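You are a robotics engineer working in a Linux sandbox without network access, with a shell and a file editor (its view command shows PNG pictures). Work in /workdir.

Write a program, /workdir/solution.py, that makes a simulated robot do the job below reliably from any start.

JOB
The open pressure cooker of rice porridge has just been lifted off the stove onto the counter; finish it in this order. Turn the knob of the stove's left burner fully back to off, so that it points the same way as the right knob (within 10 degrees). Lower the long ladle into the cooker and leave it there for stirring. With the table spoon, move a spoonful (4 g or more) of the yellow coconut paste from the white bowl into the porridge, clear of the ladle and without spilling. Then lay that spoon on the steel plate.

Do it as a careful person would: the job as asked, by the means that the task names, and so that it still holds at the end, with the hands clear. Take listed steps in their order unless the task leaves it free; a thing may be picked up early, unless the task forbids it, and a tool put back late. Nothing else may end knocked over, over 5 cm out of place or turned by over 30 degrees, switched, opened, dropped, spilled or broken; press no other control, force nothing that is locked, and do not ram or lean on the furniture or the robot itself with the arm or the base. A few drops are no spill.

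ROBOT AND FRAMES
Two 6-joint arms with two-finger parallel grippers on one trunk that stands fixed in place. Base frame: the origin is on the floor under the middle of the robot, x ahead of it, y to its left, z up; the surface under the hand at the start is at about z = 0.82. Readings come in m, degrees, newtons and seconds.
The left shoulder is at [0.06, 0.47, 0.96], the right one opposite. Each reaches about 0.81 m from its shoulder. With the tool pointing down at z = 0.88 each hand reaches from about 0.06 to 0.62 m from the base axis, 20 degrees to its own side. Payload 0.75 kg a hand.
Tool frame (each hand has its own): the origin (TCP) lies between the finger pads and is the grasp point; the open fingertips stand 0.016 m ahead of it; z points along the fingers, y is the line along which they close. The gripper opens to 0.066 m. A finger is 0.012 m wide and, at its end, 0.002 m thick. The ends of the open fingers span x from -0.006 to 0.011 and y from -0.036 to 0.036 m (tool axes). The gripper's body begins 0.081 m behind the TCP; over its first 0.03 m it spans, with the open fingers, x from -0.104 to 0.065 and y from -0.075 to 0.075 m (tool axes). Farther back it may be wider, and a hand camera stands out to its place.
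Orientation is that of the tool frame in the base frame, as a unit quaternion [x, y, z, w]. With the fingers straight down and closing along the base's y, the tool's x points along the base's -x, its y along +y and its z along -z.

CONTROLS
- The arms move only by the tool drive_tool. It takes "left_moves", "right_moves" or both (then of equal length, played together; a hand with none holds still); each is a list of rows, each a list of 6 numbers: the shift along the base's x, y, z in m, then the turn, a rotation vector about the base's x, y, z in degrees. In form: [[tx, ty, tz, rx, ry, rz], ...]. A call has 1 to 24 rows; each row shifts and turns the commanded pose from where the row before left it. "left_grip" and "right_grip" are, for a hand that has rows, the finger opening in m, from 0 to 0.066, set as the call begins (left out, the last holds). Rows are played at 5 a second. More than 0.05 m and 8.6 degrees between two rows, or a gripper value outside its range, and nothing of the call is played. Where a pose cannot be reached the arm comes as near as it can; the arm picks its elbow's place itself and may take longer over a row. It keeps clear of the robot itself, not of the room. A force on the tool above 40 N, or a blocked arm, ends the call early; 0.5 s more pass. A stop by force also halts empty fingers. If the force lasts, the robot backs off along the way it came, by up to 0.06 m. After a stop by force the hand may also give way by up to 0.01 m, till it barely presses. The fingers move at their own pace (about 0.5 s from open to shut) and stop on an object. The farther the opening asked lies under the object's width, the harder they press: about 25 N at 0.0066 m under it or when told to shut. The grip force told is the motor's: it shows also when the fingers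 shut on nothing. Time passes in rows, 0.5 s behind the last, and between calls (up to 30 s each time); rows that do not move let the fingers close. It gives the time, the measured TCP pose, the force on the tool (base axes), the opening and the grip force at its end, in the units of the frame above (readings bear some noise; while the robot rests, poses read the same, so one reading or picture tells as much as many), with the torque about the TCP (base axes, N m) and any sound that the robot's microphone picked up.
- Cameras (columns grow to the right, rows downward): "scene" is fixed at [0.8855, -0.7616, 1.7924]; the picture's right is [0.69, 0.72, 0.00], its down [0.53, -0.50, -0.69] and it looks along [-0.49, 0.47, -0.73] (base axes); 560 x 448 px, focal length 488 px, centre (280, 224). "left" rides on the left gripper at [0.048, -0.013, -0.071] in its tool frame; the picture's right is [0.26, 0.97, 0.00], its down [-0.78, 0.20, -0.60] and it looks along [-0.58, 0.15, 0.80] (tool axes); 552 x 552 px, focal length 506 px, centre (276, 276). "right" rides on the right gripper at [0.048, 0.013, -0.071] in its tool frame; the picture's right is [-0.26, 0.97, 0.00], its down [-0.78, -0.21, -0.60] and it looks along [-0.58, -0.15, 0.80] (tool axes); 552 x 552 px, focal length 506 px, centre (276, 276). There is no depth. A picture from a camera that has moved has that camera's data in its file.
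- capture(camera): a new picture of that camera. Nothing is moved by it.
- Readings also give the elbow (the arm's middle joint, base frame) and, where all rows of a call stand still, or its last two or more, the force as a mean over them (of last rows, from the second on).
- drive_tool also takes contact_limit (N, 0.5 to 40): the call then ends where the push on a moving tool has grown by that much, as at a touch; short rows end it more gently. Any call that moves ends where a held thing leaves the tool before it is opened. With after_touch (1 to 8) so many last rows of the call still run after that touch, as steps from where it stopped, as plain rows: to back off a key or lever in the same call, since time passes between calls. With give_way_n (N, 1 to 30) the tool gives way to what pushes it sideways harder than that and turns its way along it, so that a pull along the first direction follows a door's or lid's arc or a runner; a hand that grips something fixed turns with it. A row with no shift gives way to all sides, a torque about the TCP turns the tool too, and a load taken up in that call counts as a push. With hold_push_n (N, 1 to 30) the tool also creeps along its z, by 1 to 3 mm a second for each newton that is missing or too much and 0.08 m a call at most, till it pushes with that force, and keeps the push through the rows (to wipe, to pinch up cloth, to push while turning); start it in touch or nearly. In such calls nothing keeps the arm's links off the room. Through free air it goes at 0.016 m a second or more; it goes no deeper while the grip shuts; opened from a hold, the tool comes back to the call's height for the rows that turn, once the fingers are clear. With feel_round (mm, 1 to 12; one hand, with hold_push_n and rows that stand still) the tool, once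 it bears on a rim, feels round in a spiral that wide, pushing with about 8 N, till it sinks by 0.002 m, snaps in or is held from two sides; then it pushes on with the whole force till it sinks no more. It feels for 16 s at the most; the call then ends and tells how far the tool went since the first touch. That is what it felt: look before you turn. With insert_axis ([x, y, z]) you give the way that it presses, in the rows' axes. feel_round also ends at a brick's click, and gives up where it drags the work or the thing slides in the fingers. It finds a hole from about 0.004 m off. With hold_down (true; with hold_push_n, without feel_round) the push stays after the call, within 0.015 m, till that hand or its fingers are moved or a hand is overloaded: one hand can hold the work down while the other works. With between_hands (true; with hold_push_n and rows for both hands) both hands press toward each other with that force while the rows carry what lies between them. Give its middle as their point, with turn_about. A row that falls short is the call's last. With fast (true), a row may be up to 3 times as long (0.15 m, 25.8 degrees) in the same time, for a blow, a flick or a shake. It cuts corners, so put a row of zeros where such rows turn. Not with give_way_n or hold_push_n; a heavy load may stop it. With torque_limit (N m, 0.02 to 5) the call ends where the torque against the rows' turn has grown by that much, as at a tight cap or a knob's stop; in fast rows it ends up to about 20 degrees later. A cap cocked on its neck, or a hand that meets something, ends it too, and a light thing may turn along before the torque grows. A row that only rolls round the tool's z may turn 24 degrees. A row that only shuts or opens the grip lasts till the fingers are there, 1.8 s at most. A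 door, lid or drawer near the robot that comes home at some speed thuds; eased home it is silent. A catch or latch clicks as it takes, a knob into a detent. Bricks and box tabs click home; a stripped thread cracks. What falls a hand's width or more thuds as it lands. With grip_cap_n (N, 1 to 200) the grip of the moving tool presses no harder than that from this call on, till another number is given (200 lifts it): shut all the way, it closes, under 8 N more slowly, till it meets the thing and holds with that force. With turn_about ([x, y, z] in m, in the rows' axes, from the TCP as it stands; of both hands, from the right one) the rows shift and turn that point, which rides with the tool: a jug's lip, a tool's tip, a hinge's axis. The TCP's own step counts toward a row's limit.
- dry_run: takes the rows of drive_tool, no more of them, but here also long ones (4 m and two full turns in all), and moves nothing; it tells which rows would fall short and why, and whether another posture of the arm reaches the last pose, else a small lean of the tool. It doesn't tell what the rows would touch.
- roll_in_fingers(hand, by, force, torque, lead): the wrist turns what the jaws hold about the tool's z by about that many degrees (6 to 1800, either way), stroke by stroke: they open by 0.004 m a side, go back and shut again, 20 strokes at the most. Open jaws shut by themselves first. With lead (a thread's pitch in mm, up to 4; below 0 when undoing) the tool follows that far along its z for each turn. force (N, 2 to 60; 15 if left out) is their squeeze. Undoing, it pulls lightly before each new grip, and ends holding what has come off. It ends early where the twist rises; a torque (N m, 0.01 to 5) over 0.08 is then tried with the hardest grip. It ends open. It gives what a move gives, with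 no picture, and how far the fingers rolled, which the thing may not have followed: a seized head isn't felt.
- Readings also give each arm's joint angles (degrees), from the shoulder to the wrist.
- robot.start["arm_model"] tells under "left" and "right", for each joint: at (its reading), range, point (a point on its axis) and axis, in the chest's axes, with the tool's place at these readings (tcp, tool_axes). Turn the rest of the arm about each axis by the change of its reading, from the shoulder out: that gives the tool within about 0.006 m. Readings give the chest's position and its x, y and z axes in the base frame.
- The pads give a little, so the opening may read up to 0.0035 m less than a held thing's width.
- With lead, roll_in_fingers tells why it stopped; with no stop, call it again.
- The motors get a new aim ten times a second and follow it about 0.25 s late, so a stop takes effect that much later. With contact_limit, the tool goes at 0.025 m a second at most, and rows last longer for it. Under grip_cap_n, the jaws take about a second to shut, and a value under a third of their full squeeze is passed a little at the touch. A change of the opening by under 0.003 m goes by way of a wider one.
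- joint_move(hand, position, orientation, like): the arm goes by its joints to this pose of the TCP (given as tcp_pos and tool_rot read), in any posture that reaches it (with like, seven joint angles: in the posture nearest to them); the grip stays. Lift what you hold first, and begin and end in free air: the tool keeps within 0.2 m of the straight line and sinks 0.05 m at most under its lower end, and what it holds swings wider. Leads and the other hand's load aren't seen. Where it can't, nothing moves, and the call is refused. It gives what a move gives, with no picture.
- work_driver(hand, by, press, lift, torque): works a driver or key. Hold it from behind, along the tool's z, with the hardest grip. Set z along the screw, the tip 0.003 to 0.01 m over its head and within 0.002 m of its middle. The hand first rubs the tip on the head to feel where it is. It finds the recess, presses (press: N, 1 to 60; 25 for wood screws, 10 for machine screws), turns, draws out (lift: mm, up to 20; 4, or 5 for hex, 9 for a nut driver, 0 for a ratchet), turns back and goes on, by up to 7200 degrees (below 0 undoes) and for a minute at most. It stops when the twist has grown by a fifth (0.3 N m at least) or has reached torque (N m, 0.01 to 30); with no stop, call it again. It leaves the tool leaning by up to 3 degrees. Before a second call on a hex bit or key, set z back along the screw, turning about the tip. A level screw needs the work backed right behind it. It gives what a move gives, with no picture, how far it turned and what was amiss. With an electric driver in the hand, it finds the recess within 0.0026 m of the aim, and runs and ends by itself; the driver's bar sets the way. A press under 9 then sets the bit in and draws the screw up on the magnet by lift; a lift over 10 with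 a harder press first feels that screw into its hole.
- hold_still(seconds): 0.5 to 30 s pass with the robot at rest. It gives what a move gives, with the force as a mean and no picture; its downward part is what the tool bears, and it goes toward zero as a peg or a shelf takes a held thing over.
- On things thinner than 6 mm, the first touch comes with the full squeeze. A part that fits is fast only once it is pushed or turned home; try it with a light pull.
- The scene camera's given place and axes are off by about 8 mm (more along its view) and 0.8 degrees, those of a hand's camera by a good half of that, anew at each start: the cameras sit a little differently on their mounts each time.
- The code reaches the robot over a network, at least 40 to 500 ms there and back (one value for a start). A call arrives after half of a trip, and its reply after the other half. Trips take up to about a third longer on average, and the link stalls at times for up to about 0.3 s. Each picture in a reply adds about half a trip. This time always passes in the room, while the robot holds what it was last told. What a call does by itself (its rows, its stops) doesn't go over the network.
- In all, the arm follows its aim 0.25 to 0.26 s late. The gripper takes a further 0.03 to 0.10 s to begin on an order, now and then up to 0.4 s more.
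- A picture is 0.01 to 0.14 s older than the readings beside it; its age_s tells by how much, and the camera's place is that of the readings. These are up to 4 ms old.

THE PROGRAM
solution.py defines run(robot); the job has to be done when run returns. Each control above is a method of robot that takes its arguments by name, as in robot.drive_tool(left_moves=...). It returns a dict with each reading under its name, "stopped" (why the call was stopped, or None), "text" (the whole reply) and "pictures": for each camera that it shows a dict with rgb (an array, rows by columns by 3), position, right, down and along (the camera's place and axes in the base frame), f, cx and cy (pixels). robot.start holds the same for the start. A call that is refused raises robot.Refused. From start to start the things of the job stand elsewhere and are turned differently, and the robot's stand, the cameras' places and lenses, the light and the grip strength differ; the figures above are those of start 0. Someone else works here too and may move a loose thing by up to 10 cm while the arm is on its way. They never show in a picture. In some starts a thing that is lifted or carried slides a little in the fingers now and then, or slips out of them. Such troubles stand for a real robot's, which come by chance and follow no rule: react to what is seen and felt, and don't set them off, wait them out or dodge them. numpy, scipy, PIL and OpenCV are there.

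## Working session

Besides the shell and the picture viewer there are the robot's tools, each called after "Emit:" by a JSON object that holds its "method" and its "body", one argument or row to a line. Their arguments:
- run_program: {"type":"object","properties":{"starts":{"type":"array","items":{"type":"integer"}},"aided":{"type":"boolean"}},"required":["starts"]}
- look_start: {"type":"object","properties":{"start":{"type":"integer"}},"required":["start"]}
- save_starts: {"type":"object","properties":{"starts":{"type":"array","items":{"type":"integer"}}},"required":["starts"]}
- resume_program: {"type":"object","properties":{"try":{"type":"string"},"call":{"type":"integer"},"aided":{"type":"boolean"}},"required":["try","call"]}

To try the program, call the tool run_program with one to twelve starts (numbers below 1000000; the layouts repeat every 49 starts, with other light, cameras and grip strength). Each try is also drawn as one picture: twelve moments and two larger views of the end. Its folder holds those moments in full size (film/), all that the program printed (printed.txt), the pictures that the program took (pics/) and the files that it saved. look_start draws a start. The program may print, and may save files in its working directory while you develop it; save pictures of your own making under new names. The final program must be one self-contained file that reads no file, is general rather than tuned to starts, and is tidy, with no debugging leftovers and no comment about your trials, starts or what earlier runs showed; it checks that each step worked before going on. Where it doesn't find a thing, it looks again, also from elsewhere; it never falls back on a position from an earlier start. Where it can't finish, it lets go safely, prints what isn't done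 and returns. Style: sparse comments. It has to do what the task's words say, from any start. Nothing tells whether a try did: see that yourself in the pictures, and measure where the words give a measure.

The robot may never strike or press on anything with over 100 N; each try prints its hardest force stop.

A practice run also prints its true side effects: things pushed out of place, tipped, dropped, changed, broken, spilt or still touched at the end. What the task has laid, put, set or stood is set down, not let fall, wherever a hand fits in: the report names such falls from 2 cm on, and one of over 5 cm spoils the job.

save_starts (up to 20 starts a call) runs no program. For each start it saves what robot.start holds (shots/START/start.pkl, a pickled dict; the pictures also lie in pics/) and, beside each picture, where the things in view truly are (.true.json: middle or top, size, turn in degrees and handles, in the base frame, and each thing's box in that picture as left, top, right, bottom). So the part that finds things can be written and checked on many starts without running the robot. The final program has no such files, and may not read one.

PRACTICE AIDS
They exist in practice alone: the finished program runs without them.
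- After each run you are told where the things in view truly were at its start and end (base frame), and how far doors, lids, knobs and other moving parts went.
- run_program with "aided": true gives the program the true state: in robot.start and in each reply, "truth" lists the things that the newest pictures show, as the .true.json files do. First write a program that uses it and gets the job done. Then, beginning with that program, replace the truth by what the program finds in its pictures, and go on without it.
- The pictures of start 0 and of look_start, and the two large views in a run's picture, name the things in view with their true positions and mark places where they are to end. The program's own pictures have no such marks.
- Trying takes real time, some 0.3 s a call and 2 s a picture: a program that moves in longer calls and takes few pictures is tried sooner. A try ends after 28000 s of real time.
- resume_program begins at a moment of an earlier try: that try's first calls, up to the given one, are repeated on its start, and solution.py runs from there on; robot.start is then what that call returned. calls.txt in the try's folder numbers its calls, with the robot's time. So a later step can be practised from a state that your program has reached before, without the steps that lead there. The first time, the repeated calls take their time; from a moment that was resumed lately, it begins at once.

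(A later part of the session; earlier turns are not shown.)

Emit:
{"method": "run_program", "body": {
  "starts": [1,19,21,22,23,24,25,26,27,28],
  "aided": true
}}

```text
start 1: the program ran to its end; ended at 231 s after 103 calls; force stops 0; side effects: none; picture: runs/047_start1/film.png
truly, at the start (base frame, m): left burner knob middle [0.666, 0.02, 0.873], turned to 90.0 degrees (shut 0.0, open 180.0); ladle middle [0.301, -0.163, 0.825], turned 88.0 degrees; pressure cooker middle [0.476, -0.243, 0.89], turned 5.0 degrees; spoon middle [0.292, 0.101, 0.829], turned 155.0 degrees; white bowl of coconut paste middle [0.488, 0.166, 0.85], turned 96.0 degrees; steel plate top [0.386, 0.447, 0.821], turned -92.0 degrees
truly, at the end (base frame, m): left burner knob middle [0.666, 0.02, 0.873], turned to -0.0 degrees (shut 0.0, open 180.0); ladle middle [0.443, -0.232, 0.929], turned -130.0 degrees; pressure cooker middle [0.476, -0.243, 0.89], turned 5.0 degrees; spoon middle [0.384, 0.456, 0.839], turned -69.0 degrees; white bowl of coconut paste middle [0.491, 0.164, 0.85], turned 96.0 degrees; steel plate top [0.386, 0.447, 0.821], turned -92.0 degrees; steel plate middle [0.386, 0.447, 0.83], turned -92.0 degrees; steel bowl middle [0.585, 0.51, 0.845], turned -90.0 degrees
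truly, parts that move: left burner knob turns from 0 (shut) to 180 (open) degrees: 90 at the start, -0 to 90 on the way, -0 at the end; lighter button slides from 0 (shut) to 14 (open) mm: -0 at the start, -0 to -0 on the way, -0 at the end; right burner knob turns from 0 (shut) to 180 (open) degrees: 0 at the start, 0 to 0 on the way, 0 at the end
 ladle #18 None
 leans True #44 39 vs 50.0 37
 hold spoon #59 [ -8 -16   2   1  75]
 g 2.0 #67
 g 3.0 #75
 g 4.9 #83
 tip r 59 off ladle 61 z 35
 fl 558 #92
 fl 443 #101
[8, 44, 92, 101]

start 19: the program ran to its end; ended at 215 s after 106 calls; force stops 0; side effects: none; picture: runs/047_start19/film.png
truly, at the start (base frame, m): left burner knob middle [0.666, 0.02, 0.873], turned to 90.0 degrees (shut 0.0, open 180.0); ladle middle [0.298, -0.397, 0.825], turned -89.0 degrees; pressure cooker middle [0.432, -0.177, 0.89], turned 0.0 degrees; spoon middle [0.303, 0.177, 0.829], turned -67.0 degrees; white bowl of coconut paste middle [0.48, 0.109, 0.85], turned -72.0 degrees; steel plate top [0.355, 0.42, 0.821], turned 103.0 degrees
truly, at the end (base frame, m): left burner knob middle [0.666, 0.02, 0.873], turned to -0.0 degrees (shut 0.0, open 180.0); ladle middle [0.406, -0.162, 0.927], turned -129.0 degrees; pressure cooker middle [0.432, -0.177, 0.89], turned 0.0 degrees; spoon middle [0.334, 0.457, 0.84], turned -69.0 degrees; white bowl of coconut paste middle [0.485, 0.105, 0.85], turned -72.0 degrees; steel plate top [0.355, 0.42, 0.821], turned 103.0 degrees; steel plate middle [0.355, 0.42, 0.83], turned 103.0 degrees; steel bowl middle [0.585, 0.51, 0.845], turned -90.0 degrees
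truly, parts that move: left burner knob turns from 0 (shut) to 180 (open) degrees: 90 at the start, -0 to 90 on the way, -0 at the end; lighter button slides from 0 (shut) to 14 (open) mm: -0 at the start, -0 to -0 on the way, -0 at the end; right burner knob turns from 0 (shut) to 180 (open) degrees: 0 at the start, 0 to 0 on the way, 0 at the end
 leans True #40 42 vs 51.0 36
 g 4.5 #63
 MOVED white bowl of coconut paste #68 [ 5. -4.  0.]
 g 3.6 #71
 g 5.6 #79
 tip r 60 off ladle 60 z 34
 fl 397 #88
 hold spoon #97 [-14  -2  -7  10  70]
 hold spoon #100 [-16  -4   1   3  68]
 fl 259 #104
[10, 40, 88, 104]

start 21: the program ran to its end; ended at 157 s after 98 calls; force stops 2, the hardest at 41 N; side effects: ladle was let fall 3 cm into its place; picture: runs/047_start21/film.png
truly, at the start (base frame, m): left burner knob middle [0.666, 0.02, 0.873], turned to 90.0 degrees (shut 0.0, open 180.0); ladle middle [0.298, -0.397, 0.825], turned -89.0 degrees; pressure cooker middle [0.432, -0.177, 0.89], turned 0.0 degrees; spoon middle [0.295, 0.177, 0.829], turned -180.0 degrees; white bowl of coconut paste middle [0.495, 0.125, 0.85], turned 83.0 degrees; steel plate top [0.35, 0.379, 0.821], turned 53.0 degrees; steel plate middle [0.35, 0.379, 0.83], turned 53.0 degrees
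truly, at the end (base frame, m): left burner knob middle [0.666, 0.02, 0.873], turned to -0.0 degrees (shut 0.0, open 180.0); ladle middle [0.413, -0.171, 0.928], turned -135.0 degrees; pressure cooker middle [0.432, -0.177, 0.89], turned 0.0 degrees; spoon middle [0.351, 0.381, 0.837], turned -70.0 degrees; white bowl of coconut paste middle [0.495, 0.125, 0.85], turned 83.0 degrees; steel plate top [0.35, 0.379, 0.821], turned 53.0 degrees; steel plate middle [0.35, 0.379, 0.83], turned 53.0 degrees; steel bowl middle [0.585, 0.51, 0.845], turned -90.0 degrees
truly, parts that move: left burner knob turns from 0 (shut) to 180 (open) degrees: 90 at the start, -0 to 90 on the way, -0 at the end; lighter button slides from 0 (shut) to 14 (open) mm: -0 at the start, -0 to -0 on the way, -0 at the end; right burner knob turns from 0 (shut) to 180 (open) degrees: 0 at the start, 0 to 0 on the way, 0 at the end; top left drawer unit drawer slides from 0 (shut) to 475 (open) mm: 0 at the start, 0 to 0 on the way, 0 at the end
 !! #42 ['stopped in row 1 (right hand): at 41 N (the reading']
 !! #44 ['stopped in row 4 (right hand): at 40 N (the reading']
 hold spoon #64 [ 6 11 -1  0 75]
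 g 6.0 #72
 tip r 57 off ladle 73 z 35
 fl 960 #81
 hold spoon #86 [-5 -9 -2 -2 75]
 hold spoon #89 [10 -6  0  1 78]
 fl 524 #96
[8, 49, 81, 96]

start 22: the program ran to its end; ended at 225 s after 134 calls; force stops 0; side effects: none; picture: runs/047_start22/film.png
truly, at the start (base frame, m): left burner knob middle [0.666, 0.07, 0.873], turned to 90.0 degrees (shut 0.0, open 180.0); ladle middle [0.298, -0.347, 0.825], turned -89.0 degrees; pressure cooker middle [0.432, -0.127, 0.89], turned 0.0 degrees; spoon middle [0.315, 0.212, 0.829], turned -118.0 degrees; white bowl of coconut paste middle [0.483, 0.163, 0.85], turned 96.0 degrees; steel plate top [0.336, 0.44, 0.821], turned -171.0 degrees
truly, at the end (base frame, m): left burner knob middle [0.666, 0.07, 0.873], turned to -0.0 degrees (shut 0.0, open 180.0); ladle middle [0.401, -0.113, 0.929], turned -132.0 degrees; pressure cooker middle [0.432, -0.127, 0.89], turned 0.0 degrees; spoon middle [0.332, 0.457, 0.84], turned -69.0 degrees; white bowl of coconut paste middle [0.486, 0.161, 0.85], turned 95.0 degrees; steel plate top [0.336, 0.44, 0.821], turned -171.0 degrees; steel plate middle [0.336, 0.44, 0.83], turned -171.0 degrees; steel bowl middle [0.585, 0.56, 0.845], turned -90.0 degrees
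truly, parts that move: left burner knob turns from 0 (shut) to 180 (open) degrees: 90 at the start, -0 to 90 on the way, -0 at the end; lighter button slides from 0 (shut) to 14 (open) mm: -0 at the start, -0 to -0 on the way, -0 at the end; right burner knob turns from 0 (shut) to 180 (open) degrees: 0 at the start, 0 to 0 on the way, 0 at the end
 spoon #40 None
 spoon #42 None
 g 4.6 #62
 g 3.5 #71
 g 2.4 #80
 tip r 62 off ladle 61 z 35
 fl 444 #89
 g 3.0 #97
 g 4.5 #106
 g 2.7 #114
 tip r 62 off ladle 61 z 35
 fl 415 #123
 hold spoon #124 [-8  3 -4  5 65]
 fl 426 #132
[8, 34, 123, 132]

start 23: the program ran to its end; ended at 82 s after 53 calls; force stops 0; side effects: spilled 49 ml or g; cooker was pushed out of place; ladle is still touched; something was spilt; picture: runs/047_start23/film.png
truly, at the start (base frame, m): left burner knob middle [0.666, 0.07, 0.873], turned to 90.0 degrees (shut 0.0, open 180.0); ladle middle [0.298, -0.347, 0.825], turned -89.0 degrees; pressure cooker middle [0.432, -0.127, 0.89], turned 0.0 degrees; spoon middle [0.294, 0.123, 0.829], turned 179.0 degrees; white bowl of coconut paste middle [0.47, 0.18, 0.85], turned -90.0 degrees; steel plate top [0.337, 0.452, 0.821], turned 151.0 degrees; steel plate middle [0.337, 0.452, 0.83], turned 151.0 degrees
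truly, at the end (base frame, m): left burner knob middle [0.666, 0.07, 0.873], turned to -0.0 degrees (shut 0.0, open 180.0); ladle middle [0.269, -0.429, 1.116], turned -170.0 degrees; pressure cooker middle [0.487, -0.13, 0.89], turned 16.0 degrees; spoon middle [0.294, 0.123, 0.829], turned 179.0 degrees; white bowl of coconut paste middle [0.47, 0.18, 0.85], turned -90.0 degrees; steel plate top [0.337, 0.452, 0.821], turned 151.0 degrees; steel plate middle [0.337, 0.452, 0.83], turned 151.0 degrees; steel bowl middle [0.585, 0.56, 0.845], turned -90.0 degrees
truly, parts that move: left burner knob turns from 0 (shut) to 180 (open) degrees: 90 at the start, -0 to 90 on the way, -0 at the end; lighter button slides from 0 (shut) to 14 (open) mm: -0 at the start, -0 to -0 on the way, -0 at the end; right burner knob turns from 0 (shut) to 180 (open) degrees: 0 at the start, 0 to 0 on the way, 0 at the end
 hold ladle #22 [ -7  11  -3   0 241]
 !! #23 ['heard: thud', 'stopped in row 10 (right hand): the held thing left the to']
Trying again: the ladle has slipped from the fingers.
 leans False #28 50 vs 88.0 10
 ladle #33 None
 MOVED pressure cooker #45 [55. -3.  0.]
 hold ladle #45 [-13   2  -2  18 241]
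TROUBLE the cooker is out of reach 52 ['put_ladle', 'approach', 'planned']
 hold ladle #53 [-11  -4 -10  20 242]
[8]

start 24: the program ran to its end; ended at 149 s after 91 calls; force stops 1, the hardest at 40 N; side effects: paste spoon was dropped, not set down; spoon was let fall 5 cm into its place; picture: runs/047_start24/film.png
truly, at the start (base frame, m): left burner knob middle [0.666, 0.02, 0.873], turned to 90.0 degrees (shut 0.0, open 180.0); ladle middle [0.252, -0.377, 0.825], turned -90.0 degrees; pressure cooker middle [0.46, -0.162, 0.89], turned -7.0 degrees; spoon middle [0.241, 0.127, 0.829], turned -91.0 degrees; white bowl of coconut paste middle [0.45, 0.159, 0.85], turned -98.0 degrees; steel plate top [0.333, 0.353, 0.821], turned -88.0 degrees; steel plate middle [0.333, 0.353, 0.83], turned -88.0 degrees
truly, at the end (base frame, m): left burner knob middle [0.667, 0.019, 0.873], turned to -0.0 degrees (shut 0.0, open 180.0); ladle middle [0.438, -0.146, 0.926], turned -130.0 degrees; pressure cooker middle [0.46, -0.161, 0.89], turned -4.0 degrees; spoon middle [0.412, 0.213, 0.878], turned -67.0 degrees; white bowl of coconut paste middle [0.449, 0.159, 0.85], turned -99.0 degrees; steel plate top [0.333, 0.353, 0.821], turned -88.0 degrees; steel plate middle [0.333, 0.353, 0.83], turned -88.0 degrees
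truly, parts that move: left burner knob turns from 0 (shut) to 180 (open) degrees: 90 at the start, -0 to 90 on the way, -0 at the end; lighter button slides from 0 (shut) to 14 (open) mm: -0 at the start, -0 to -0 on the way, -0 at the end; right burner knob turns from 0 (shut) to 180 (open) degrees: 0 at the start, 0 to 0 on the way, 0 at the end
 leans True #39 40 vs 50.0 36
 hold spoon #57 [-18  -1   2  13  52]
 tip r 283 off ladle 213 z 6
 tip r 290 off ladle 219 z -61
Trying again: the spoon has slipped from the fingers.
 spoon #68 None
 spoon #70 None
 spoon #72 None
 spoon #74 None
TROUBLE the spoon is not to be seen 90 ['add_paste', 'pick_up', 'find_utensil']
[15, 39]

start 25: the program ran to its end; ended at 190 s after 95 calls; force stops 0; side effects: none; picture: runs/047_start25/film.png
truly, at the start (base frame, m): left burner knob middle [0.666, 0.02, 0.873], turned to 90.0 degrees (shut 0.0, open 180.0); ladle middle [0.298, -0.397, 0.825], turned -89.0 degrees; pressure cooker middle [0.432, -0.177, 0.89], turned 0.0 degrees; spoon middle [0.293, 0.12, 0.829], turned -89.0 degrees; white bowl of coconut paste middle [0.474, 0.098, 0.85], turned 98.0 degrees; steel plate top [0.352, 0.428, 0.821], turned 55.0 degrees
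truly, at the end (base frame, m): left burner knob middle [0.666, 0.02, 0.873], turned to -0.0 degrees (shut 0.0, open 180.0); ladle middle [0.408, -0.17, 0.929], turned -126.0 degrees; pressure cooker middle [0.432, -0.177, 0.89], turned 0.0 degrees; spoon middle [0.348, 0.432, 0.838], turned -69.0 degrees; white bowl of coconut paste middle [0.479, 0.093, 0.85], turned 97.0 degrees; steel plate top [0.352, 0.428, 0.821], turned 54.0 degrees; steel plate middle [0.352, 0.428, 0.83], turned 54.0 degrees; steel bowl middle [0.585, 0.51, 0.845], turned -90.0 degrees
truly, parts that move: left burner knob turns from 0 (shut) to 180 (open) degrees: 90 at the start, -0 to 90 on the way, -0 at the end; lighter button slides from 0 (shut) to 14 (open) mm: -0 at the start, -0 to -0 on the way, -0 at the end; right burner knob turns from 0 (shut) to 180 (open) degrees: 0 at the start, 0 to 0 on the way, 0 at the end; top left drawer unit drawer slides from 0 (shut) to 475 (open) mm: 0 at the start, 0 to 0 on the way, 0 at the end
 !! #22 ['stopped in row 4 (right hand): the held thing left the too']
Trying again: the ladle has slipped from the fingers.
 ladle #26 None
 hold spoon #61 [ 9  2 -2  0 82]
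 MOVED white bowl of coconut paste #67 [ 5. -5.  0.]
 g 9.0 #70
 tip r 58 off ladle 61 z 31
 fl 754 #79
 hold spoon #84 [-3 -7 -6  7 78]
 fl 410 #93
[8, 46, 79, 93]

start 26: the program ran to its end; ended at 140 s after 88 calls; force stops 0; side effects: none; picture: runs/047_start26/film.png
truly, at the start (base frame, m): left burner knob middle [0.666, 0.02, 0.873], turned to 90.0 degrees (shut 0.0, open 180.0); ladle middle [0.298, -0.397, 0.825], turned -89.0 degrees; pressure cooker middle [0.432, -0.177, 0.89], turned 0.0 degrees; spoon middle [0.251, 0.129, 0.829], turned -94.0 degrees; white bowl of coconut paste middle [0.5, 0.132, 0.85], turned -151.0 degrees; steel plate top [0.327, 0.444, 0.821], turned -64.0 degrees
truly, at the end (base frame, m): left burner knob middle [0.666, 0.02, 0.873], turned to -0.0 degrees (shut 0.0, open 180.0); ladle middle [0.4, -0.161, 0.928], turned -131.0 degrees; pressure cooker middle [0.432, -0.177, 0.89], turned 0.0 degrees; spoon middle [0.326, 0.445, 0.837], turned -70.0 degrees; white bowl of coconut paste middle [0.502, 0.131, 0.85], turned -151.0 degrees; steel plate top [0.327, 0.444, 0.821], turned -64.0 degrees; steel plate middle [0.327, 0.444, 0.83], turned -64.0 degrees; steel bowl middle [0.585, 0.51, 0.845], turned -90.0 degrees
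truly, parts that move: left burner knob turns from 0 (shut) to 180 (open) degrees: 90 at the start, -0 to 90 on the way, -0 at the end; lighter button slides from 0 (shut) to 14 (open) mm: -0 at the start, -0 to -0 on the way, -0 at the end; right burner knob turns from 0 (shut) to 180 (open) degrees: 0 at the start, 0 to 0 on the way, 0 at the end
 hold ladle #22 [ -3  10  -8   0 239]
 hold spoon #52 [ 0 11  2  0 80]
 hold spoon #57 [ 9  4  2 -2 80]
 g 3.1 #60
 g 7.0 #68
 tip r 55 off ladle 52 z 33
 fl 338 #77
 fl 525 #86
[8, 34, 77, 86]

start 27: the program ran to its end; ended at 182 s after 112 calls; force stops 0; side effects: none; picture: runs/047_start27/film.png
truly, at the start (base frame, m): left burner knob middle [0.666, 0.02, 0.873], turned to 90.0 degrees (shut 0.0, open 180.0); ladle middle [0.298, -0.397, 0.825], turned -89.0 degrees; pressure cooker middle [0.432, -0.177, 0.89], turned 0.0 degrees; spoon middle [0.294, 0.147, 0.829], turned -137.0 degrees; white bowl of coconut paste middle [0.494, 0.199, 0.85], turned 88.0 degrees; steel plate top [0.351, 0.424, 0.821], turned 152.0 degrees
truly, at the end (base frame, m): left burner knob middle [0.666, 0.02, 0.873], turned to -0.0 degrees (shut 0.0, open 180.0); ladle middle [0.401, -0.164, 0.929], turned -132.0 degrees; pressure cooker middle [0.432, -0.177, 0.89], turned 0.0 degrees; spoon middle [0.349, 0.428, 0.839], turned -69.0 degrees; white bowl of coconut paste middle [0.5, 0.195, 0.85], turned 89.0 degrees; steel plate top [0.351, 0.424, 0.821], turned 152.0 degrees; steel plate middle [0.351, 0.424, 0.83], turned 152.0 degrees; steel bowl middle [0.585, 0.51, 0.845], turned -90.0 degrees
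truly, parts that move: left burner knob turns from 0 (shut) to 180 (open) degrees: 90 at the start, -0 to 90 on the way, -0 at the end; lighter button slides from 0 (shut) to 14 (open) mm: -0 at the start, -0 to -0 on the way, -0 at the end; right burner knob turns from 0 (shut) to 180 (open) degrees: 0 at the start, 0 to 0 on the way, 0 at the end
 spoon #41 None
 spoon #43 None
 MOVED spoon #49 [ 36. -65.   0.]
 spoon #50 None
 spoon #53 None
 g 2.5 #74
 g 2.0 #83
 MOVED white bowl of coconut paste #89 [ 6. -4.  0.]
 g 6.0 #92
 tip r 56 off ladle 56 z 35
 fl 563 #101
 fl 510 #110
[8, 35, 101, 110]

start 28: the program ran to its end; ended at 235 s after 132 calls; force stops 0; side effects: none; picture: runs/047_start28/film.png
truly, at the start (base frame, m): left burner knob middle [0.666, 0.02, 0.873], turned to 90.0 degrees (shut 0.0, open 180.0); ladle middle [0.298, -0.397, 0.825], turned -89.0 degrees; pressure cooker middle [0.432, -0.177, 0.89], turned 0.0 degrees; spoon middle [0.262, 0.079, 0.829], turned -74.0 degrees; white bowl of coconut paste middle [0.498, 0.178, 0.85], turned -145.0 degrees; steel plate top [0.355, 0.452, 0.821], turned -91.0 degrees; steel plate middle [0.355, 0.452, 0.83], turned -91.0 degrees; steel tumbler middle [0.56, 0.78, 0.866], turned -90.0 degrees; steel bowl middle [0.58, 0.655, 0.845], turned -90.0 degrees
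truly, at the end (base frame, m): left burner knob middle [0.666, 0.02, 0.873], turned to 2.7 degrees (shut 0.0, open 180.0); ladle middle [0.403, -0.163, 0.928], turned -131.0 degrees; pressure cooker middle [0.432, -0.177, 0.89], turned 0.0 degrees; spoon middle [0.349, 0.46, 0.839], turned -70.0 degrees; white bowl of coconut paste middle [0.498, 0.178, 0.85], turned -145.0 degrees; steel plate top [0.355, 0.452, 0.821], turned -91.0 degrees; steel plate middle [0.355, 0.452, 0.83], turned -91.0 degrees; steel bowl middle [0.585, 0.51, 0.845], turned -90.0 degrees
truly, parts that move: left burner knob turns from 0 (shut) to 180 (open) degrees: 90 at the start, 2.7 to 90 on the way, 2.7 at the end; lighter button slides from 0 (shut) to 14 (open) mm: -0 at the start, -0 to -0 on the way, -0 at the end; right burner knob turns from 0 (shut) to 180 (open) degrees: 0 at the start, 0 to 0 on the way, 0 at the end; right pot cupboard door turns from 0 (shut) to 108 (open) degrees: 0 at the start, 0 to 0 on the way, 0 at the end
 leans True #34 40 vs 49.0 37
 hold spoon #49 [-14  -6  -2   0  68]
 g 1.0 #58
 g 2.8 #66
 g 3.1 #74
 tip r 64 off ladle 65 z 32
 fl 568 #83
 g 0.8 #94
 g 2.6 #103
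 g 5.2 #112
 tip r 65 off ladle 66 z 32
 fl 591 #121
 fl 594 #130
[8, 34, 121, 130]
```

```bash
cd /workdir; wc -l src/*.py; cat src/1_kin.py src/2_see.py
```

```text
  160 src/1_kin.py
  309 src/2_see.py
   95 src/3_knob.py
  370 src/5_arm.py
  141 src/6_job.py
  143 src/7_pick.py
  168 src/8_steps.py
   16 src/9_run.py
 1402 total
"""Turn the left burner off, put the ladle in the cooker, add a spoonful of paste, lay the spoon on the plate."""
import itertools

import cv2
import numpy as np
from scipy.ndimage import map_coordinates
from scipy.optimize import least_squares
from scipy.spatial.transform import Rotation

COUNTER = 0.82
UP = np.array([0.0, 0.0, 1.0])
MM, DEG = 1e-3, np.pi / 180
OPEN = 0.066


class Trouble(Exception):
    """A step cannot be finished."""


class Slipped(Trouble):
    """A utensil has left the fingers."""


# ---------------------------------------------------------------- geometry

def rx(a):
    c, s = np.cos(a), np.sin(a)
    return np.array([[1, 0, 0], [0, c, -s], [0, s, c]])


def ry(a):
    c, s = np.cos(a), np.sin(a)
    return np.array([[c, 0, s], [0, 1, 0], [-s, 0, c]])


def rz(a):
    c, s = np.cos(a), np.sin(a)
    return np.array([[c, -s, 0], [s, c, 0], [0, 0, 1]])


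def turn(w):
    return Rotation.from_rotvec(w).as_matrix()


def rotvec(R):
    return Rotation.from_matrix(R).as_rotvec()


def norm(v):
    return np.linalg.norm(v, axis=-1)


class Pose:
    def __init__(self, p=(0, 0, 0), R=np.eye(3)):
        self.p, self.R = np.array(p, float), R

    def __matmul__(self, other):
        if isinstance(other, Pose):
            return Pose(self.p + self.R @ other.p, self.R @ other.R)
        return self.p + np.asarray(other) @ self.R.T

    def __add__(self, shift):
        return Pose(self.p + shift, self.R)

    def __sub__(self, shift):
        return Pose(self.p - shift, self.R)

    @property
    def inverse(self):
        return Pose(-self.R.T @ self.p, self.R.T)

    @property
    def heading(self):
        return bearing(self.R[:, 0])

    @property
    def roll(self):
        return np.arctan2(self.R[2, 1], self.R[2, 2]) / DEG

    def nudged(self, x):
        return Pose(self.p + x[:3], turn(x[3:]) @ self.R)

    def to(self, other):
        return np.r_[other.p - self.p, rotvec(other.R @ self.R.T)]


def lying(p, heading, dip=0.0, roll=0.0):
    """Pose of a thing whose x runs along the heading, dipped below level and rolled about itself."""
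    return Pose(p, rz(heading * DEG) @ ry(dip * DEG) @ rx(roll * DEG))


def bearing(v):
    return np.arctan2(v[1], v[0]) / DEG


def toward(heading):
    return rz(heading * DEG)[:, 0]


def pointing(heading, dip, roll=0.0):
    """Tool axes with the fingers along the heading, dipped below level, and the camera underneath."""
    return rz(heading * DEG) @ ry((90 + dip) * DEG) @ rz(roll * DEG)


# ---------------------------------------------------------------- arm kinematics

UPPER, UPPER_SKEW, FORE, HAND = 0.3059, 11.23 * DEG, 0.30, 0.1998
LIMITS = np.array([[-170, 170], [-100, 69.5], [25, 160], [-170, 170], [6, 123], [-173, 173]]) * DEG
SHOULDER = {'left': np.array([0.06, 0.47, 0.96]), 'right': np.array([0.06, -0.47, 0.96])}
SIGN = {'left': np.array([-1, 1, 1, -1, 1, -1]), 'right': np.ones(6)}
MOUNT = {'left': Pose([0.048, -0.0127, -0.071], turn(np.array([-31.19, -23.97, 72.45]) * DEG)),
         'right': Pose([0.048, 0.0127, -0.071], turn(np.array([-25.67, -33.40, 100.81]) * DEG))}
TIP = np.array([0.003, 0.0, 0.016])


def chain(side, q):
    """Tool pose, and a point on each joint's axis and that axis."""
    waist = rz(q[0])
    elbow = SHOULDER[side] + waist @ ry(q[1] + UPPER_SKEW)[:, 2] * UPPER
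    fore = waist @ ry(q[1] + q[2]) @ rz(q[3])
    wrist = elbow + fore[:, 2] * FORE
    R = fore @ ry(q[4]) @ rz(q[5])
    points = np.array([SHOULDER[side], SHOULDER[side], elbow, wrist, wrist, wrist])
    axes = np.array([UP, waist[:, 1], waist[:, 1], fore[:, 2], fore[:, 1], R[:, 2]])
    return Pose(wrist + R[:, 2] * HAND, R), points, axes


def forward(side, q):
    return chain(side, q)[0]


def solve_joints(side, tool):
    """Joint angles for a tool pose, or None where it is out of range."""
    w = tool.p - tool.R[:, 2] * HAND - SHOULDER[side]
    c = (w @ w - UPPER ** 2 - FORE ** 2) / (2 * UPPER * FORE)
    if abs(c) > 1:
        return None
    bend = np.arccos(c)
    waist = np.arctan2(w[1], w[0])
    shoulder = np.arccos(w[2] / norm(w)) - np.arctan2(FORE * np.sin(bend), UPPER + FORE * c) - UPPER_SKEW
    M = (rz(waist) @ ry(shoulder + bend + UPPER_SKEW)).T @ tool.R
    q = np.array([waist, shoulder, bend + UPPER_SKEW, np.arctan2(M[1, 2], M[0, 2]),
                  np.arccos(np.clip(M[2, 2], -1, 1)), np.arctan2(M[2, 1], -M[2, 0])])
    return q if (q > LIMITS[:, 0]).all() and (q < LIMITS[:, 1]).all() else None


def shoulder_load(side, q):
    tool, points, _ = chain(side, q)
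    out = (np.array([points[2], points[3], tool.p]) - SHOULDER[side]) @ [np.cos(q[0]), np.sin(q[0]), 0]
    return out @ [8.3, 8.8, 4.4]


def trailing(side, q, sliding):
    """How far the soft joints stay behind their command, by gravity and by friction."""
    load = shoulder_load(side, q)
    sag = np.array([0, -0.17 * load, -0.4, 0, -0.25, 0])
    friction = np.array([0.14, 0.28 + 0.105 * abs(load), 0.52, 0.06, 0.15, 0.06])
    return (sag + friction * sliding) * DEG


# ---------------------------------------------------------------- outlines

class Shape:
    """An outline that runs anticlockwise seen from above. Polarity 1: brighter inside, -1: darker, 0: either.

    With a wall angle (degrees from level), only that part of a rim counts whose outer wall is hidden.
    On a shiny thing the outermost edge counts rather than the strongest."""

    def __init__(self, lines, spacing, polarity=0, wall=None, shiny=False):
        points, tangents = [], []
        for line in lines:
            line = np.asarray(line, float)
            run = np.r_[0, np.cumsum(norm(np.diff(line, axis=0)))]
            at = np.arange(spacing / 2, run[-1], spacing)
            part = np.searchsorted(run, at) - 1
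            along = (line[part + 1] - line[part]) / np.diff(run)[part, None]
            points.append(line[part] + along * (at - run[part])[:, None])
            tangents.append(along)
        self.points, self.tangents, self.polarity, self.shiny = np.vstack(points), np.vstack(tangents), polarity, shiny
        self.outward = np.cross(self.tangents, UP)
        self.wall = None if wall is None else self.outward * np.sin(wall * DEG) - UP * np.cos(wall * DEG)


def ring(radius, start=0, end=360):
    a = np.linspace(start, end, 181) * DEG
    return np.c_[np.cos(a), np.sin(a), 0 * a] * radius


def both_sides(profile):
    return np.vstack([profile[::-1], profile[1:] * [1, -1, 1]])


def finger_edges(gap):
    edge = np.array([[14.2, 18.6, -20], [8, 0, 16], [-2.3, -0.2, 15.4], [-20.4, 5, -35]]) * MM + [0, gap / 2, 0]
    return [edge, edge * [1, -1, 1]]


RIM_RADIUS = {'bowl': 0.066, 'plate': 0.104, 'cooker': 0.09}
HEIGHT = {'bowl': 0.879, 'plate': 0.84, 'cooker': 0.96, 'knob': 0.873}
# A utensil's frame lies on the counter under its middle, x toward its bowl. Profiles give x, half width and height.
PROFILE = {'ladle': np.array([(-159, 0, 2.5), (-156, 8.5, 2.5), (-150, 14, 2.5), (-140, 15.5, 2.5), (-100, 14.6, 2.5),
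                              (-60, 14, 4.5), (-20, 12.8, 10.5), (30, 11.5, 19), (75, 10.7, 27), (90, 11.4, 29.5)]) * MM,
           'spoon': np.array([(-94.5, 0, 3), (-93, 3.2, 3), (-89, 6.3, 2.7), (-70, 6.1, 2.7), (-45, 5.4, 6),
                              (-15, 4.1, 11.2), (15, 3.1, 16.4), (27, 3.1, 17.5), (33, 4.1, 16.5), (38, 9.6, 15.2),
                              (47, 16.5, 14.2), (54, 19, 13.8), (62, 19.7, 13.6), (75, 17.4, 13.7), (86, 12, 13.8),
                              (92, 7, 14), (94.5, 0, 14)]) * MM}
NECK = {'ladle': 0.09, 'spoon': 0.033}
CUP, CUP_RADIUS, SCOOP = np.array([0.124, 0, 0.036]), 0.0345, np.array([0.062, 0, 0.0136])
SHAPES = {'ladle': Shape([both_sides(PROFILE['ladle']), lying(CUP, 0, -10) @ ring(CUP_RADIUS, -155, 155)], 0.004, 1),
          'spoon': Shape([both_sides(PROFILE['spoon'])], 0.002, 1, shiny=True),
          'bowl': Shape([ring(RIM_RADIUS['bowl'])], 0.003, 1, wall=66),
          'plate': Shape([ring(RIM_RADIUS['plate'])], 0.005, 1, wall=50),
          'cooker': Shape([ring(RIM_RADIUS['cooker'])], 0.004, -1)}


# ---------------------------------------------------------------- pictures

class View:
    def __init__(self, picture, pose=None):
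        self.rgb = np.asarray(picture['rgb'], np.float32)
        axes = np.array([picture['right'], picture['down'], picture['along']], float).T
        self.pose = pose or Pose(picture['position'], Rotation.from_matrix(axes).as_matrix())
        self.f, self.centre = picture['f'], np.array([picture['cx'], picture['cy']]) - 0.5
        self.grey = cv2.GaussianBlur(self.rgb.mean(2), (0, 0), 1.0)
        self.free = np.zeros(self.grey.shape, np.float32)
        self.free[3:-3, 3:-3] = 1

    def project(self, points):
        c = (np.asarray(points) - self.pose.p) @ self.pose.R
        return c[..., :2] / np.maximum(c[..., 2:], 1e-3) * self.f + self.centre

    def on_plane(self, uv, point, normal=UP):
        uv = (np.asarray(uv, float) - self.centre) / self.f
        ray = np.concatenate([uv, np.ones(uv.shape[:-1] + (1,))], -1) @ self.pose.R.T
        return self.pose.p + ray * ((point - self.pose.p) @ normal / (ray @ normal))[..., None]

    def sample(self, image, uv):
        return map_coordinates(image, [uv[..., 1], uv[..., 0]], order=1, mode='nearest')

    def colours(self, points):
        """Colours at those of the points that are in sight."""
        uv = self.project(points)
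        uv = np.rint(uv[self.sample(self.free, uv) > 0.99]).astype(int)
        return self.rgb[uv[:, 1], uv[:, 0]]

    def hide(self, corners, margin=4):
        covered = cv2.fillPoly(np.zeros(self.grey.shape, np.uint8), [np.int32(np.clip(corners, -9999, 9999))], 1)
        self.free = self.free * (1 - cv2.dilate(covered, np.ones((2 * margin + 1,) * 2, np.uint8)))

    def hide_hull(self, points, margin):
        ahead = points[(self.pose.inverse @ points)[:, 2] > 0.01]
        if len(ahead):
            self.hide(cv2.convexHull(np.int32(self.project(ahead)))[:, 0], margin)

    def hide_fingers(self, tool, gap):
        for edge in finger_edges(gap):
            a, b, c, d = self.project(tool @ edge)
            far = [b + (a - b) / norm(a - b) * 900, c + (d - c) / norm(d - c) * 900]
            self.hide([far[0], b, c, far[1], far[0] + far[1] - b])

    def trace(self, shape, pose):
        """The outline's pixels, their outward normals, and which of them are in sight."""
        points = pose @ shape.points
        uv = self.project(points)
        along = self.project(points + shape.tangents @ pose.R.T * 1e-4) - uv
        normal = np.c_[-along[:, 1], along[:, 0]] / np.maximum(norm(along), 1e-9)[:, None]
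        seen = self.sample(self.free, uv) > 0.99
        if shape.wall is not None:
            seen &= ((self.pose.p - points) * (shape.wall @ pose.R.T)).sum(1) < 0.05 * norm(self.pose.p - points)
        return uv, normal, seen

    def edges(self, uv, normal, reach, shape):
        """Offset and relative strength of the best edge across each outline pixel."""
        steps = np.arange(-reach - 1, reach + 1.01, 0.25)
        across = uv[:, None] + normal[:, None] * steps[:, None]
        side = np.c_[-normal[:, 1], normal[:, 0]][:, None] * 1.5
        value = sum(self.sample(self.grey, across + k * side) for k in (-1, 0, 1)) / 3
        drop = (value[:, :-8] - value[:, 8:]) * (self.sample(self.free, across[:, 4:-4]) > 0.99)
        drop = drop * shape.polarity if shape.polarity else np.abs(drop)
        strength, out = drop / (value[:, 4:-4] + 30), steps[4:-4] / reach
        if shape.shiny:
            peak = (drop >= np.roll(drop, 1, 1)) & (drop >= np.roll(drop, -1, 1))
            drop = np.tanh(strength / 0.25) * peak * (1 + 0.2 * out)
        best = (drop * (1 - 0.4 * out ** 2)).argmax(1)
        return steps[4:-4][best], strength[np.arange(len(uv)), best]

    def flatten(self, image, origin, cell, size):
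        """The picture laid onto a plane: columns along the origin's x, rows along its y."""
        camera = self.pose.inverse @ origin
        lens = np.array([[self.f, 0, self.centre[0]], [0, self.f, self.centre[1]], [0, 0, 1]])
        warp = lens @ np.c_[camera.R[:, :2] * cell, camera.p]
        return cv2.warpPerspective(image, warp, tuple(size), flags=cv2.INTER_LINEAR | cv2.WARP_INVERSE_MAP)


def spread(shift, tilt, spin=None):
    """Standard deviations of a pose from mm and degrees."""
    return np.r_[np.broadcast_to(shift, 3) * MM, np.array([tilt, tilt, tilt if spin is None else spin]) * DEG]


def align(view, points, targets, normals, pose, guess, doubt, noise=0.7):
    """Robust fit of a pose to pixel targets, held near a guess. Gives the pose, its information and the misses."""
    prior = np.linalg.inv(doubt) if doubt.ndim == 2 else np.diag(doubt ** -2.0)
    for softness in (3, 2, 1.2, 1):
        world = pose @ points
        c = view.pose.inverse @ world
        miss = ((targets - view.project(world)) * normals).sum(1)
        push = np.c_[normals, -(normals * c[:, :2]).sum(1) / c[:, 2]] * view.f / c[:, 2:] @ view.pose.R.T
        J = np.c_[push, np.cross(world - pose.p, push)]
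        weight = min(1, 25 / max(len(points), 1)) / (noise ** 2 + (miss / softness) ** 2)
        information = J.T @ (J * weight[:, None])
        pose = pose.nudged(np.linalg.solve(information + prior, J.T @ (weight * miss) + prior @ pose.to(guess)))
    return pose, information, miss


def fit(view, shape, guess, doubt, reaches=(12, 7, 4, 2.5), faint=0.12):
    """Pull an outline onto the picture's edges. The pose carries its information, support and visible share."""
    pose, information = guess, np.zeros((6, 6))
    for reach in reaches:
        uv, normal, seen = view.trace(shape, pose)
        offset, strength = view.edges(uv, normal, reach, shape)
        use = seen & (strength > faint)
        targets = uv + normal * offset[:, None]
        pose, information, miss = align(view, shape.points[use], targets[use], normal[use], pose, guess, doubt,
                                        max(0.7, reach / 4))
    use[use] = np.abs(miss) < 1.5 * reaches[-1] / 2.5
    pose.information, pose.seen, pose.agree = information, seen, use
    pose.share, pose.support = seen.mean(), use.sum() / max(seen.sum(), 1)
    return pose


def search(view, shape, height, headings=(0,), count=4, cell=0.002, least=0.3):
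    """The most promising places for an outline lying level at this height."""
    lift = 0.8 * shape.points[:, 2].max()
    grid = np.stack(np.meshgrid(np.arange(0.12, 0.63, 0.02), np.arange(-0.9, 0.9, 0.02), height + lift), -1).reshape(-1, 3)
    grid = grid[view.sample(view.free, view.project(grid)) > 0.5]
    if not len(grid):
        return []
    corner = grid.min(0) - [0.06, 0.06, 0]
    size = np.ceil((grid.max(0) + 0.06 - corner)[:2] / cell).astype(int)
    origin = Pose(corner - [cell / 4, cell / 4, 0])
    flat = cv2.GaussianBlur(view.flatten(np.log(view.grey + 30), origin, cell / 2, size * 2), (0, 0), 0.8)
    free = cv2.erode(view.flatten(view.free, origin, cell / 2, size * 2), np.ones((7, 7), np.uint8)) > 0.99
    gradient = (cv2.Sobel(flat, -1, 1, 0) + 1j * cv2.Sobel(flat, -1, 0, 1)) * free / 8
    field = gradient ** 2 / (np.abs(gradient) ** 2 + (25 * cell) ** 2)
    layers = [cv2.GaussianBlur(cv2.resize(np.float32(part), tuple(size), interpolation=cv2.INTER_AREA), (0, 0), 1.2)
              for part in (field.real, field.imag, free)]
    sight = grid.mean(0) - view.pose.p
    best, best_heading = np.full(size[::-1], -1.0), np.zeros(size[::-1])
    for heading in headings:
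        points, outward = shape.points @ rz(heading * DEG).T, shape.outward @ rz(heading * DEG).T
        cells = np.rint((points - (points[:, 2:] - lift) * sight / sight[2])[:, :2] / cell).astype(int)
        low = np.minimum(cells.min(0), 0)
        wanted = (outward[:, 0] + 1j * outward[:, 1]) ** 2
        sums = []
        for layer, values in zip(layers, (wanted.real, wanted.imag, 1)):
            kernel = np.zeros((np.maximum(cells.max(0), 0) - low + 1)[::-1], np.float32)
            np.add.at(kernel, tuple((cells - low).T[::-1]), values / len(cells))
            sums.append(cv2.filter2D(layer, -1, kernel, anchor=tuple(-low), borderType=cv2.BORDER_CONSTANT))
        score = (sums[0] + sums[1]) / np.sqrt(np.maximum(sums[2], least))
        best_heading[score > best] = heading
        best = np.maximum(best, score)
    found = []
    for _ in range(count):
        row, column = np.unravel_index(best.argmax(), best.shape)
        found.append(lying(corner + [column * cell, row * cell, -lift], best_heading[row, column]))
        cv2.circle(best, (int(column), int(row)), int(0.015 / cell), -1, -1)
    return found


def find_mount(picture, side, gap):
    """The hand camera's true place on the tool, from where it sees the fingers."""
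    nominal = MOUNT[side]
    view = View(picture, nominal)
    shape = Shape([edge - nominal.p for edge in finger_edges(gap)], 0.0012)
    level = cv2.GaussianBlur(np.log(view.rgb + 20), (0, 0), 1.3)
    field = ((cv2.Sobel(level, -1, 1, 0) + 1j * cv2.Sobel(level, -1, 0, 1)) ** 2).sum(2) / 64
    field /= np.abs(field) + 0.02 * np.sqrt(np.abs(field)) + 1e-9
    field = np.pad(cv2.GaussianBlur(np.dstack([field.real, field.imag]), (0, 0), 2.0), ((1, 1), (1, 1), (0, 0)))
    normal = view.trace(shape, Pose(nominal.p))[1] @ [1, 1j]
    wanted = np.c_[(normal ** 2).real, (normal ** 2).imag][::2]
    steps = np.arange(-16, 16.1, 1) * MM
    shifts = np.stack(np.meshgrid(steps, steps, steps[::2]), -1).reshape(-1, 3) + nominal.p
    uv = np.clip(np.rint(view.project(shape.points[::2] + shifts[:, None])).astype(int) + 1, 0, len(field) - 1)
    inside = ((uv > 0) & (uv < len(field) - 1)).all(-1).sum(1)
    score = (field[uv[..., 1], uv[..., 0]] * wanted).sum((1, 2)) / np.sqrt(inside + 1)
    found = []
    for _ in range(8):
        shift = shifts[score.argmax()]
        score[norm(shifts - shift) < 0.003] = -1
        found.append(fit(view, shape, Pose(shift), spread(3, 0.3), (8, 5, 3, 2.5), faint=0.025))
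    fingers = max(found, key=lambda pose: pose.support)
    mount = Pose(nominal.p) @ fingers.inverse @ nominal
    mount.support = fingers.support
    return mount


def is_yellow(rgb):
    r, g, b = np.moveaxis(rgb, -1, 0)
    return (np.minimum(r, g) - b > 0.16 * g + 8) & (g > 0.72 * r) & (g > 70)


def looks_like(view, name, pose):
    inside = view.colours(pose @ np.vstack([ring(RIM_RADIUS[name] * k) for k in (0.25, 0.5, 0.65, 0.8)]))
    if len(inside) < 40:
        return False
    r, g, b = inside.T
    if name == 'plate':
        return ((g > 60) & (b > 0.7 * r)).mean() > 0.5
    return (is_yellow(inside) if name == 'bowl' else (r > 1.12 * g + 2) & (r > 1.12 * b + 2)).mean() > 0.07


def find_rim(view, name, doubt, known=None):
    """A vessel's rim. Where it is known to stand, a short arc of it will do."""
    found = [fit(view, SHAPES[name], guess, doubt) for guess in search(view, SHAPES[name], HEIGHT[name], cell=0.004)]
    found = [pose for pose in found
             if pose.support > 0.6 and pose.share > 0.3 and pose.p[0] < 0.66 and looks_like(view, name, pose)]
    if known is not None and not found:
        pose = fit(view, SHAPES[name], Pose(known), doubt, (20, 12, 7, 4, 2.5))
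        found = [pose] if pose.support > 0.75 and pose.share > 0.15 and norm(pose.p - known) < 0.02 else []
    return max(found, key=lambda pose: pose.support * np.sqrt(pose.share), default=None)


def disc(radius):
    """Points a square millimetre apart."""
    points = np.array(list(itertools.product(range(-110, 111), range(-110, 111), [0]))) * MM
    return points[norm(points) < radius]


def lump_grams(view, scoop, bowl):
    """Paste on the spoon, from the size of the lump that is as bright a yellow as the bowl's. A smear is duller."""
    paste = view.colours(bowl + disc(0.035) - UP * 0.03)
    level = np.median(paste[is_yellow(paste), 1]) if is_yellow(paste).any() else 220
    view.hide_hull(bowl + ring(RIM_RADIUS['bowl'] - 0.008), 0)
    window = Pose(scoop - view.pose.R @ [0.05, 0.05, 0], view.pose.R)
    rgb, free = (view.flatten(image, window, MM / 2, (200, 200)) for image in (view.rgb, view.free))
    r, g, b = np.moveaxis(cv2.GaussianBlur(rgb, (0, 0), 1.5), -1, 0)
    lump = np.uint8((g > 0.8 * level) & (np.minimum(r, g) - b > 0.12 * g) & (free > 0.5))
    for step, size in ((cv2.MORPH_OPEN, 5), (cv2.MORPH_CLOSE, 7), (cv2.MORPH_OPEN, 17)):
        lump = cv2.morphologyEx(lump, step, cv2.getStructuringElement(cv2.MORPH_ELLIPSE, (size, size)))
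    return cv2.connectedComponentsWithStats(lump)[2][1:, cv2.CC_STAT_AREA].max(initial=0) / 4 / 66


def flecks(view, middle, radius):
    """Square millimetres of paste on a level disc."""
    r, g, b = view.colours(middle + disc(radius)).T
    return int(((g > 0.82 * r) & (b < 0.62 * g - 4) & (g > 45)).sum())


def soundness(name, pose, whole=True):
    """The support of the worst part of a utensil's outline: its bowl or a side of its handle."""
    x, y = SHAPES[name].points[:, :2].T
    parts = x > NECK[name], (x < NECK[name]) & (y > 0), (x < NECK[name]) & (y < 0)
    if not whole:
        parts = [part & pose.seen for part in parts if (part & pose.seen).sum() > 7]
    return min((pose.agree[part].sum() / max(pose.seen[part].sum(), 0.4 * part.sum()) for part in parts), default=0)


def best_fit(view, name, guesses, doubt, whole=True):
    """The soundest fit from these guesses. The spoon may lie rolled to one side."""
    found = []
    for guess in guesses:
        reach = max(0.004 * view.f / norm(guess @ [0.03, 0, 0] - view.pose.p), 5)
        rolling = np.r_[0, 0, 0, guess.R[:, 0]] * (6 if name == 'spoon' else 2) * DEG
        for roll in (0, -14, 14) if name == 'spoon' and whole else (0,):
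            found.append(fit(view, SHAPES[name], guess @ lying((0, 0, 0), 0, 0, roll), doubt + np.outer(rolling, rolling),
                             (reach, 0.6 * reach, max(0.3 * reach, 3), 2.5)))
    best = max(found, key=lambda pose: soundness(name, pose, whole) + pose.support, default=None)
    least = (0.45, 0.62) if whole else (0.35, 0.5)
    return best if best and soundness(name, best, whole) > least[0] and best.support > least[1] else None
```

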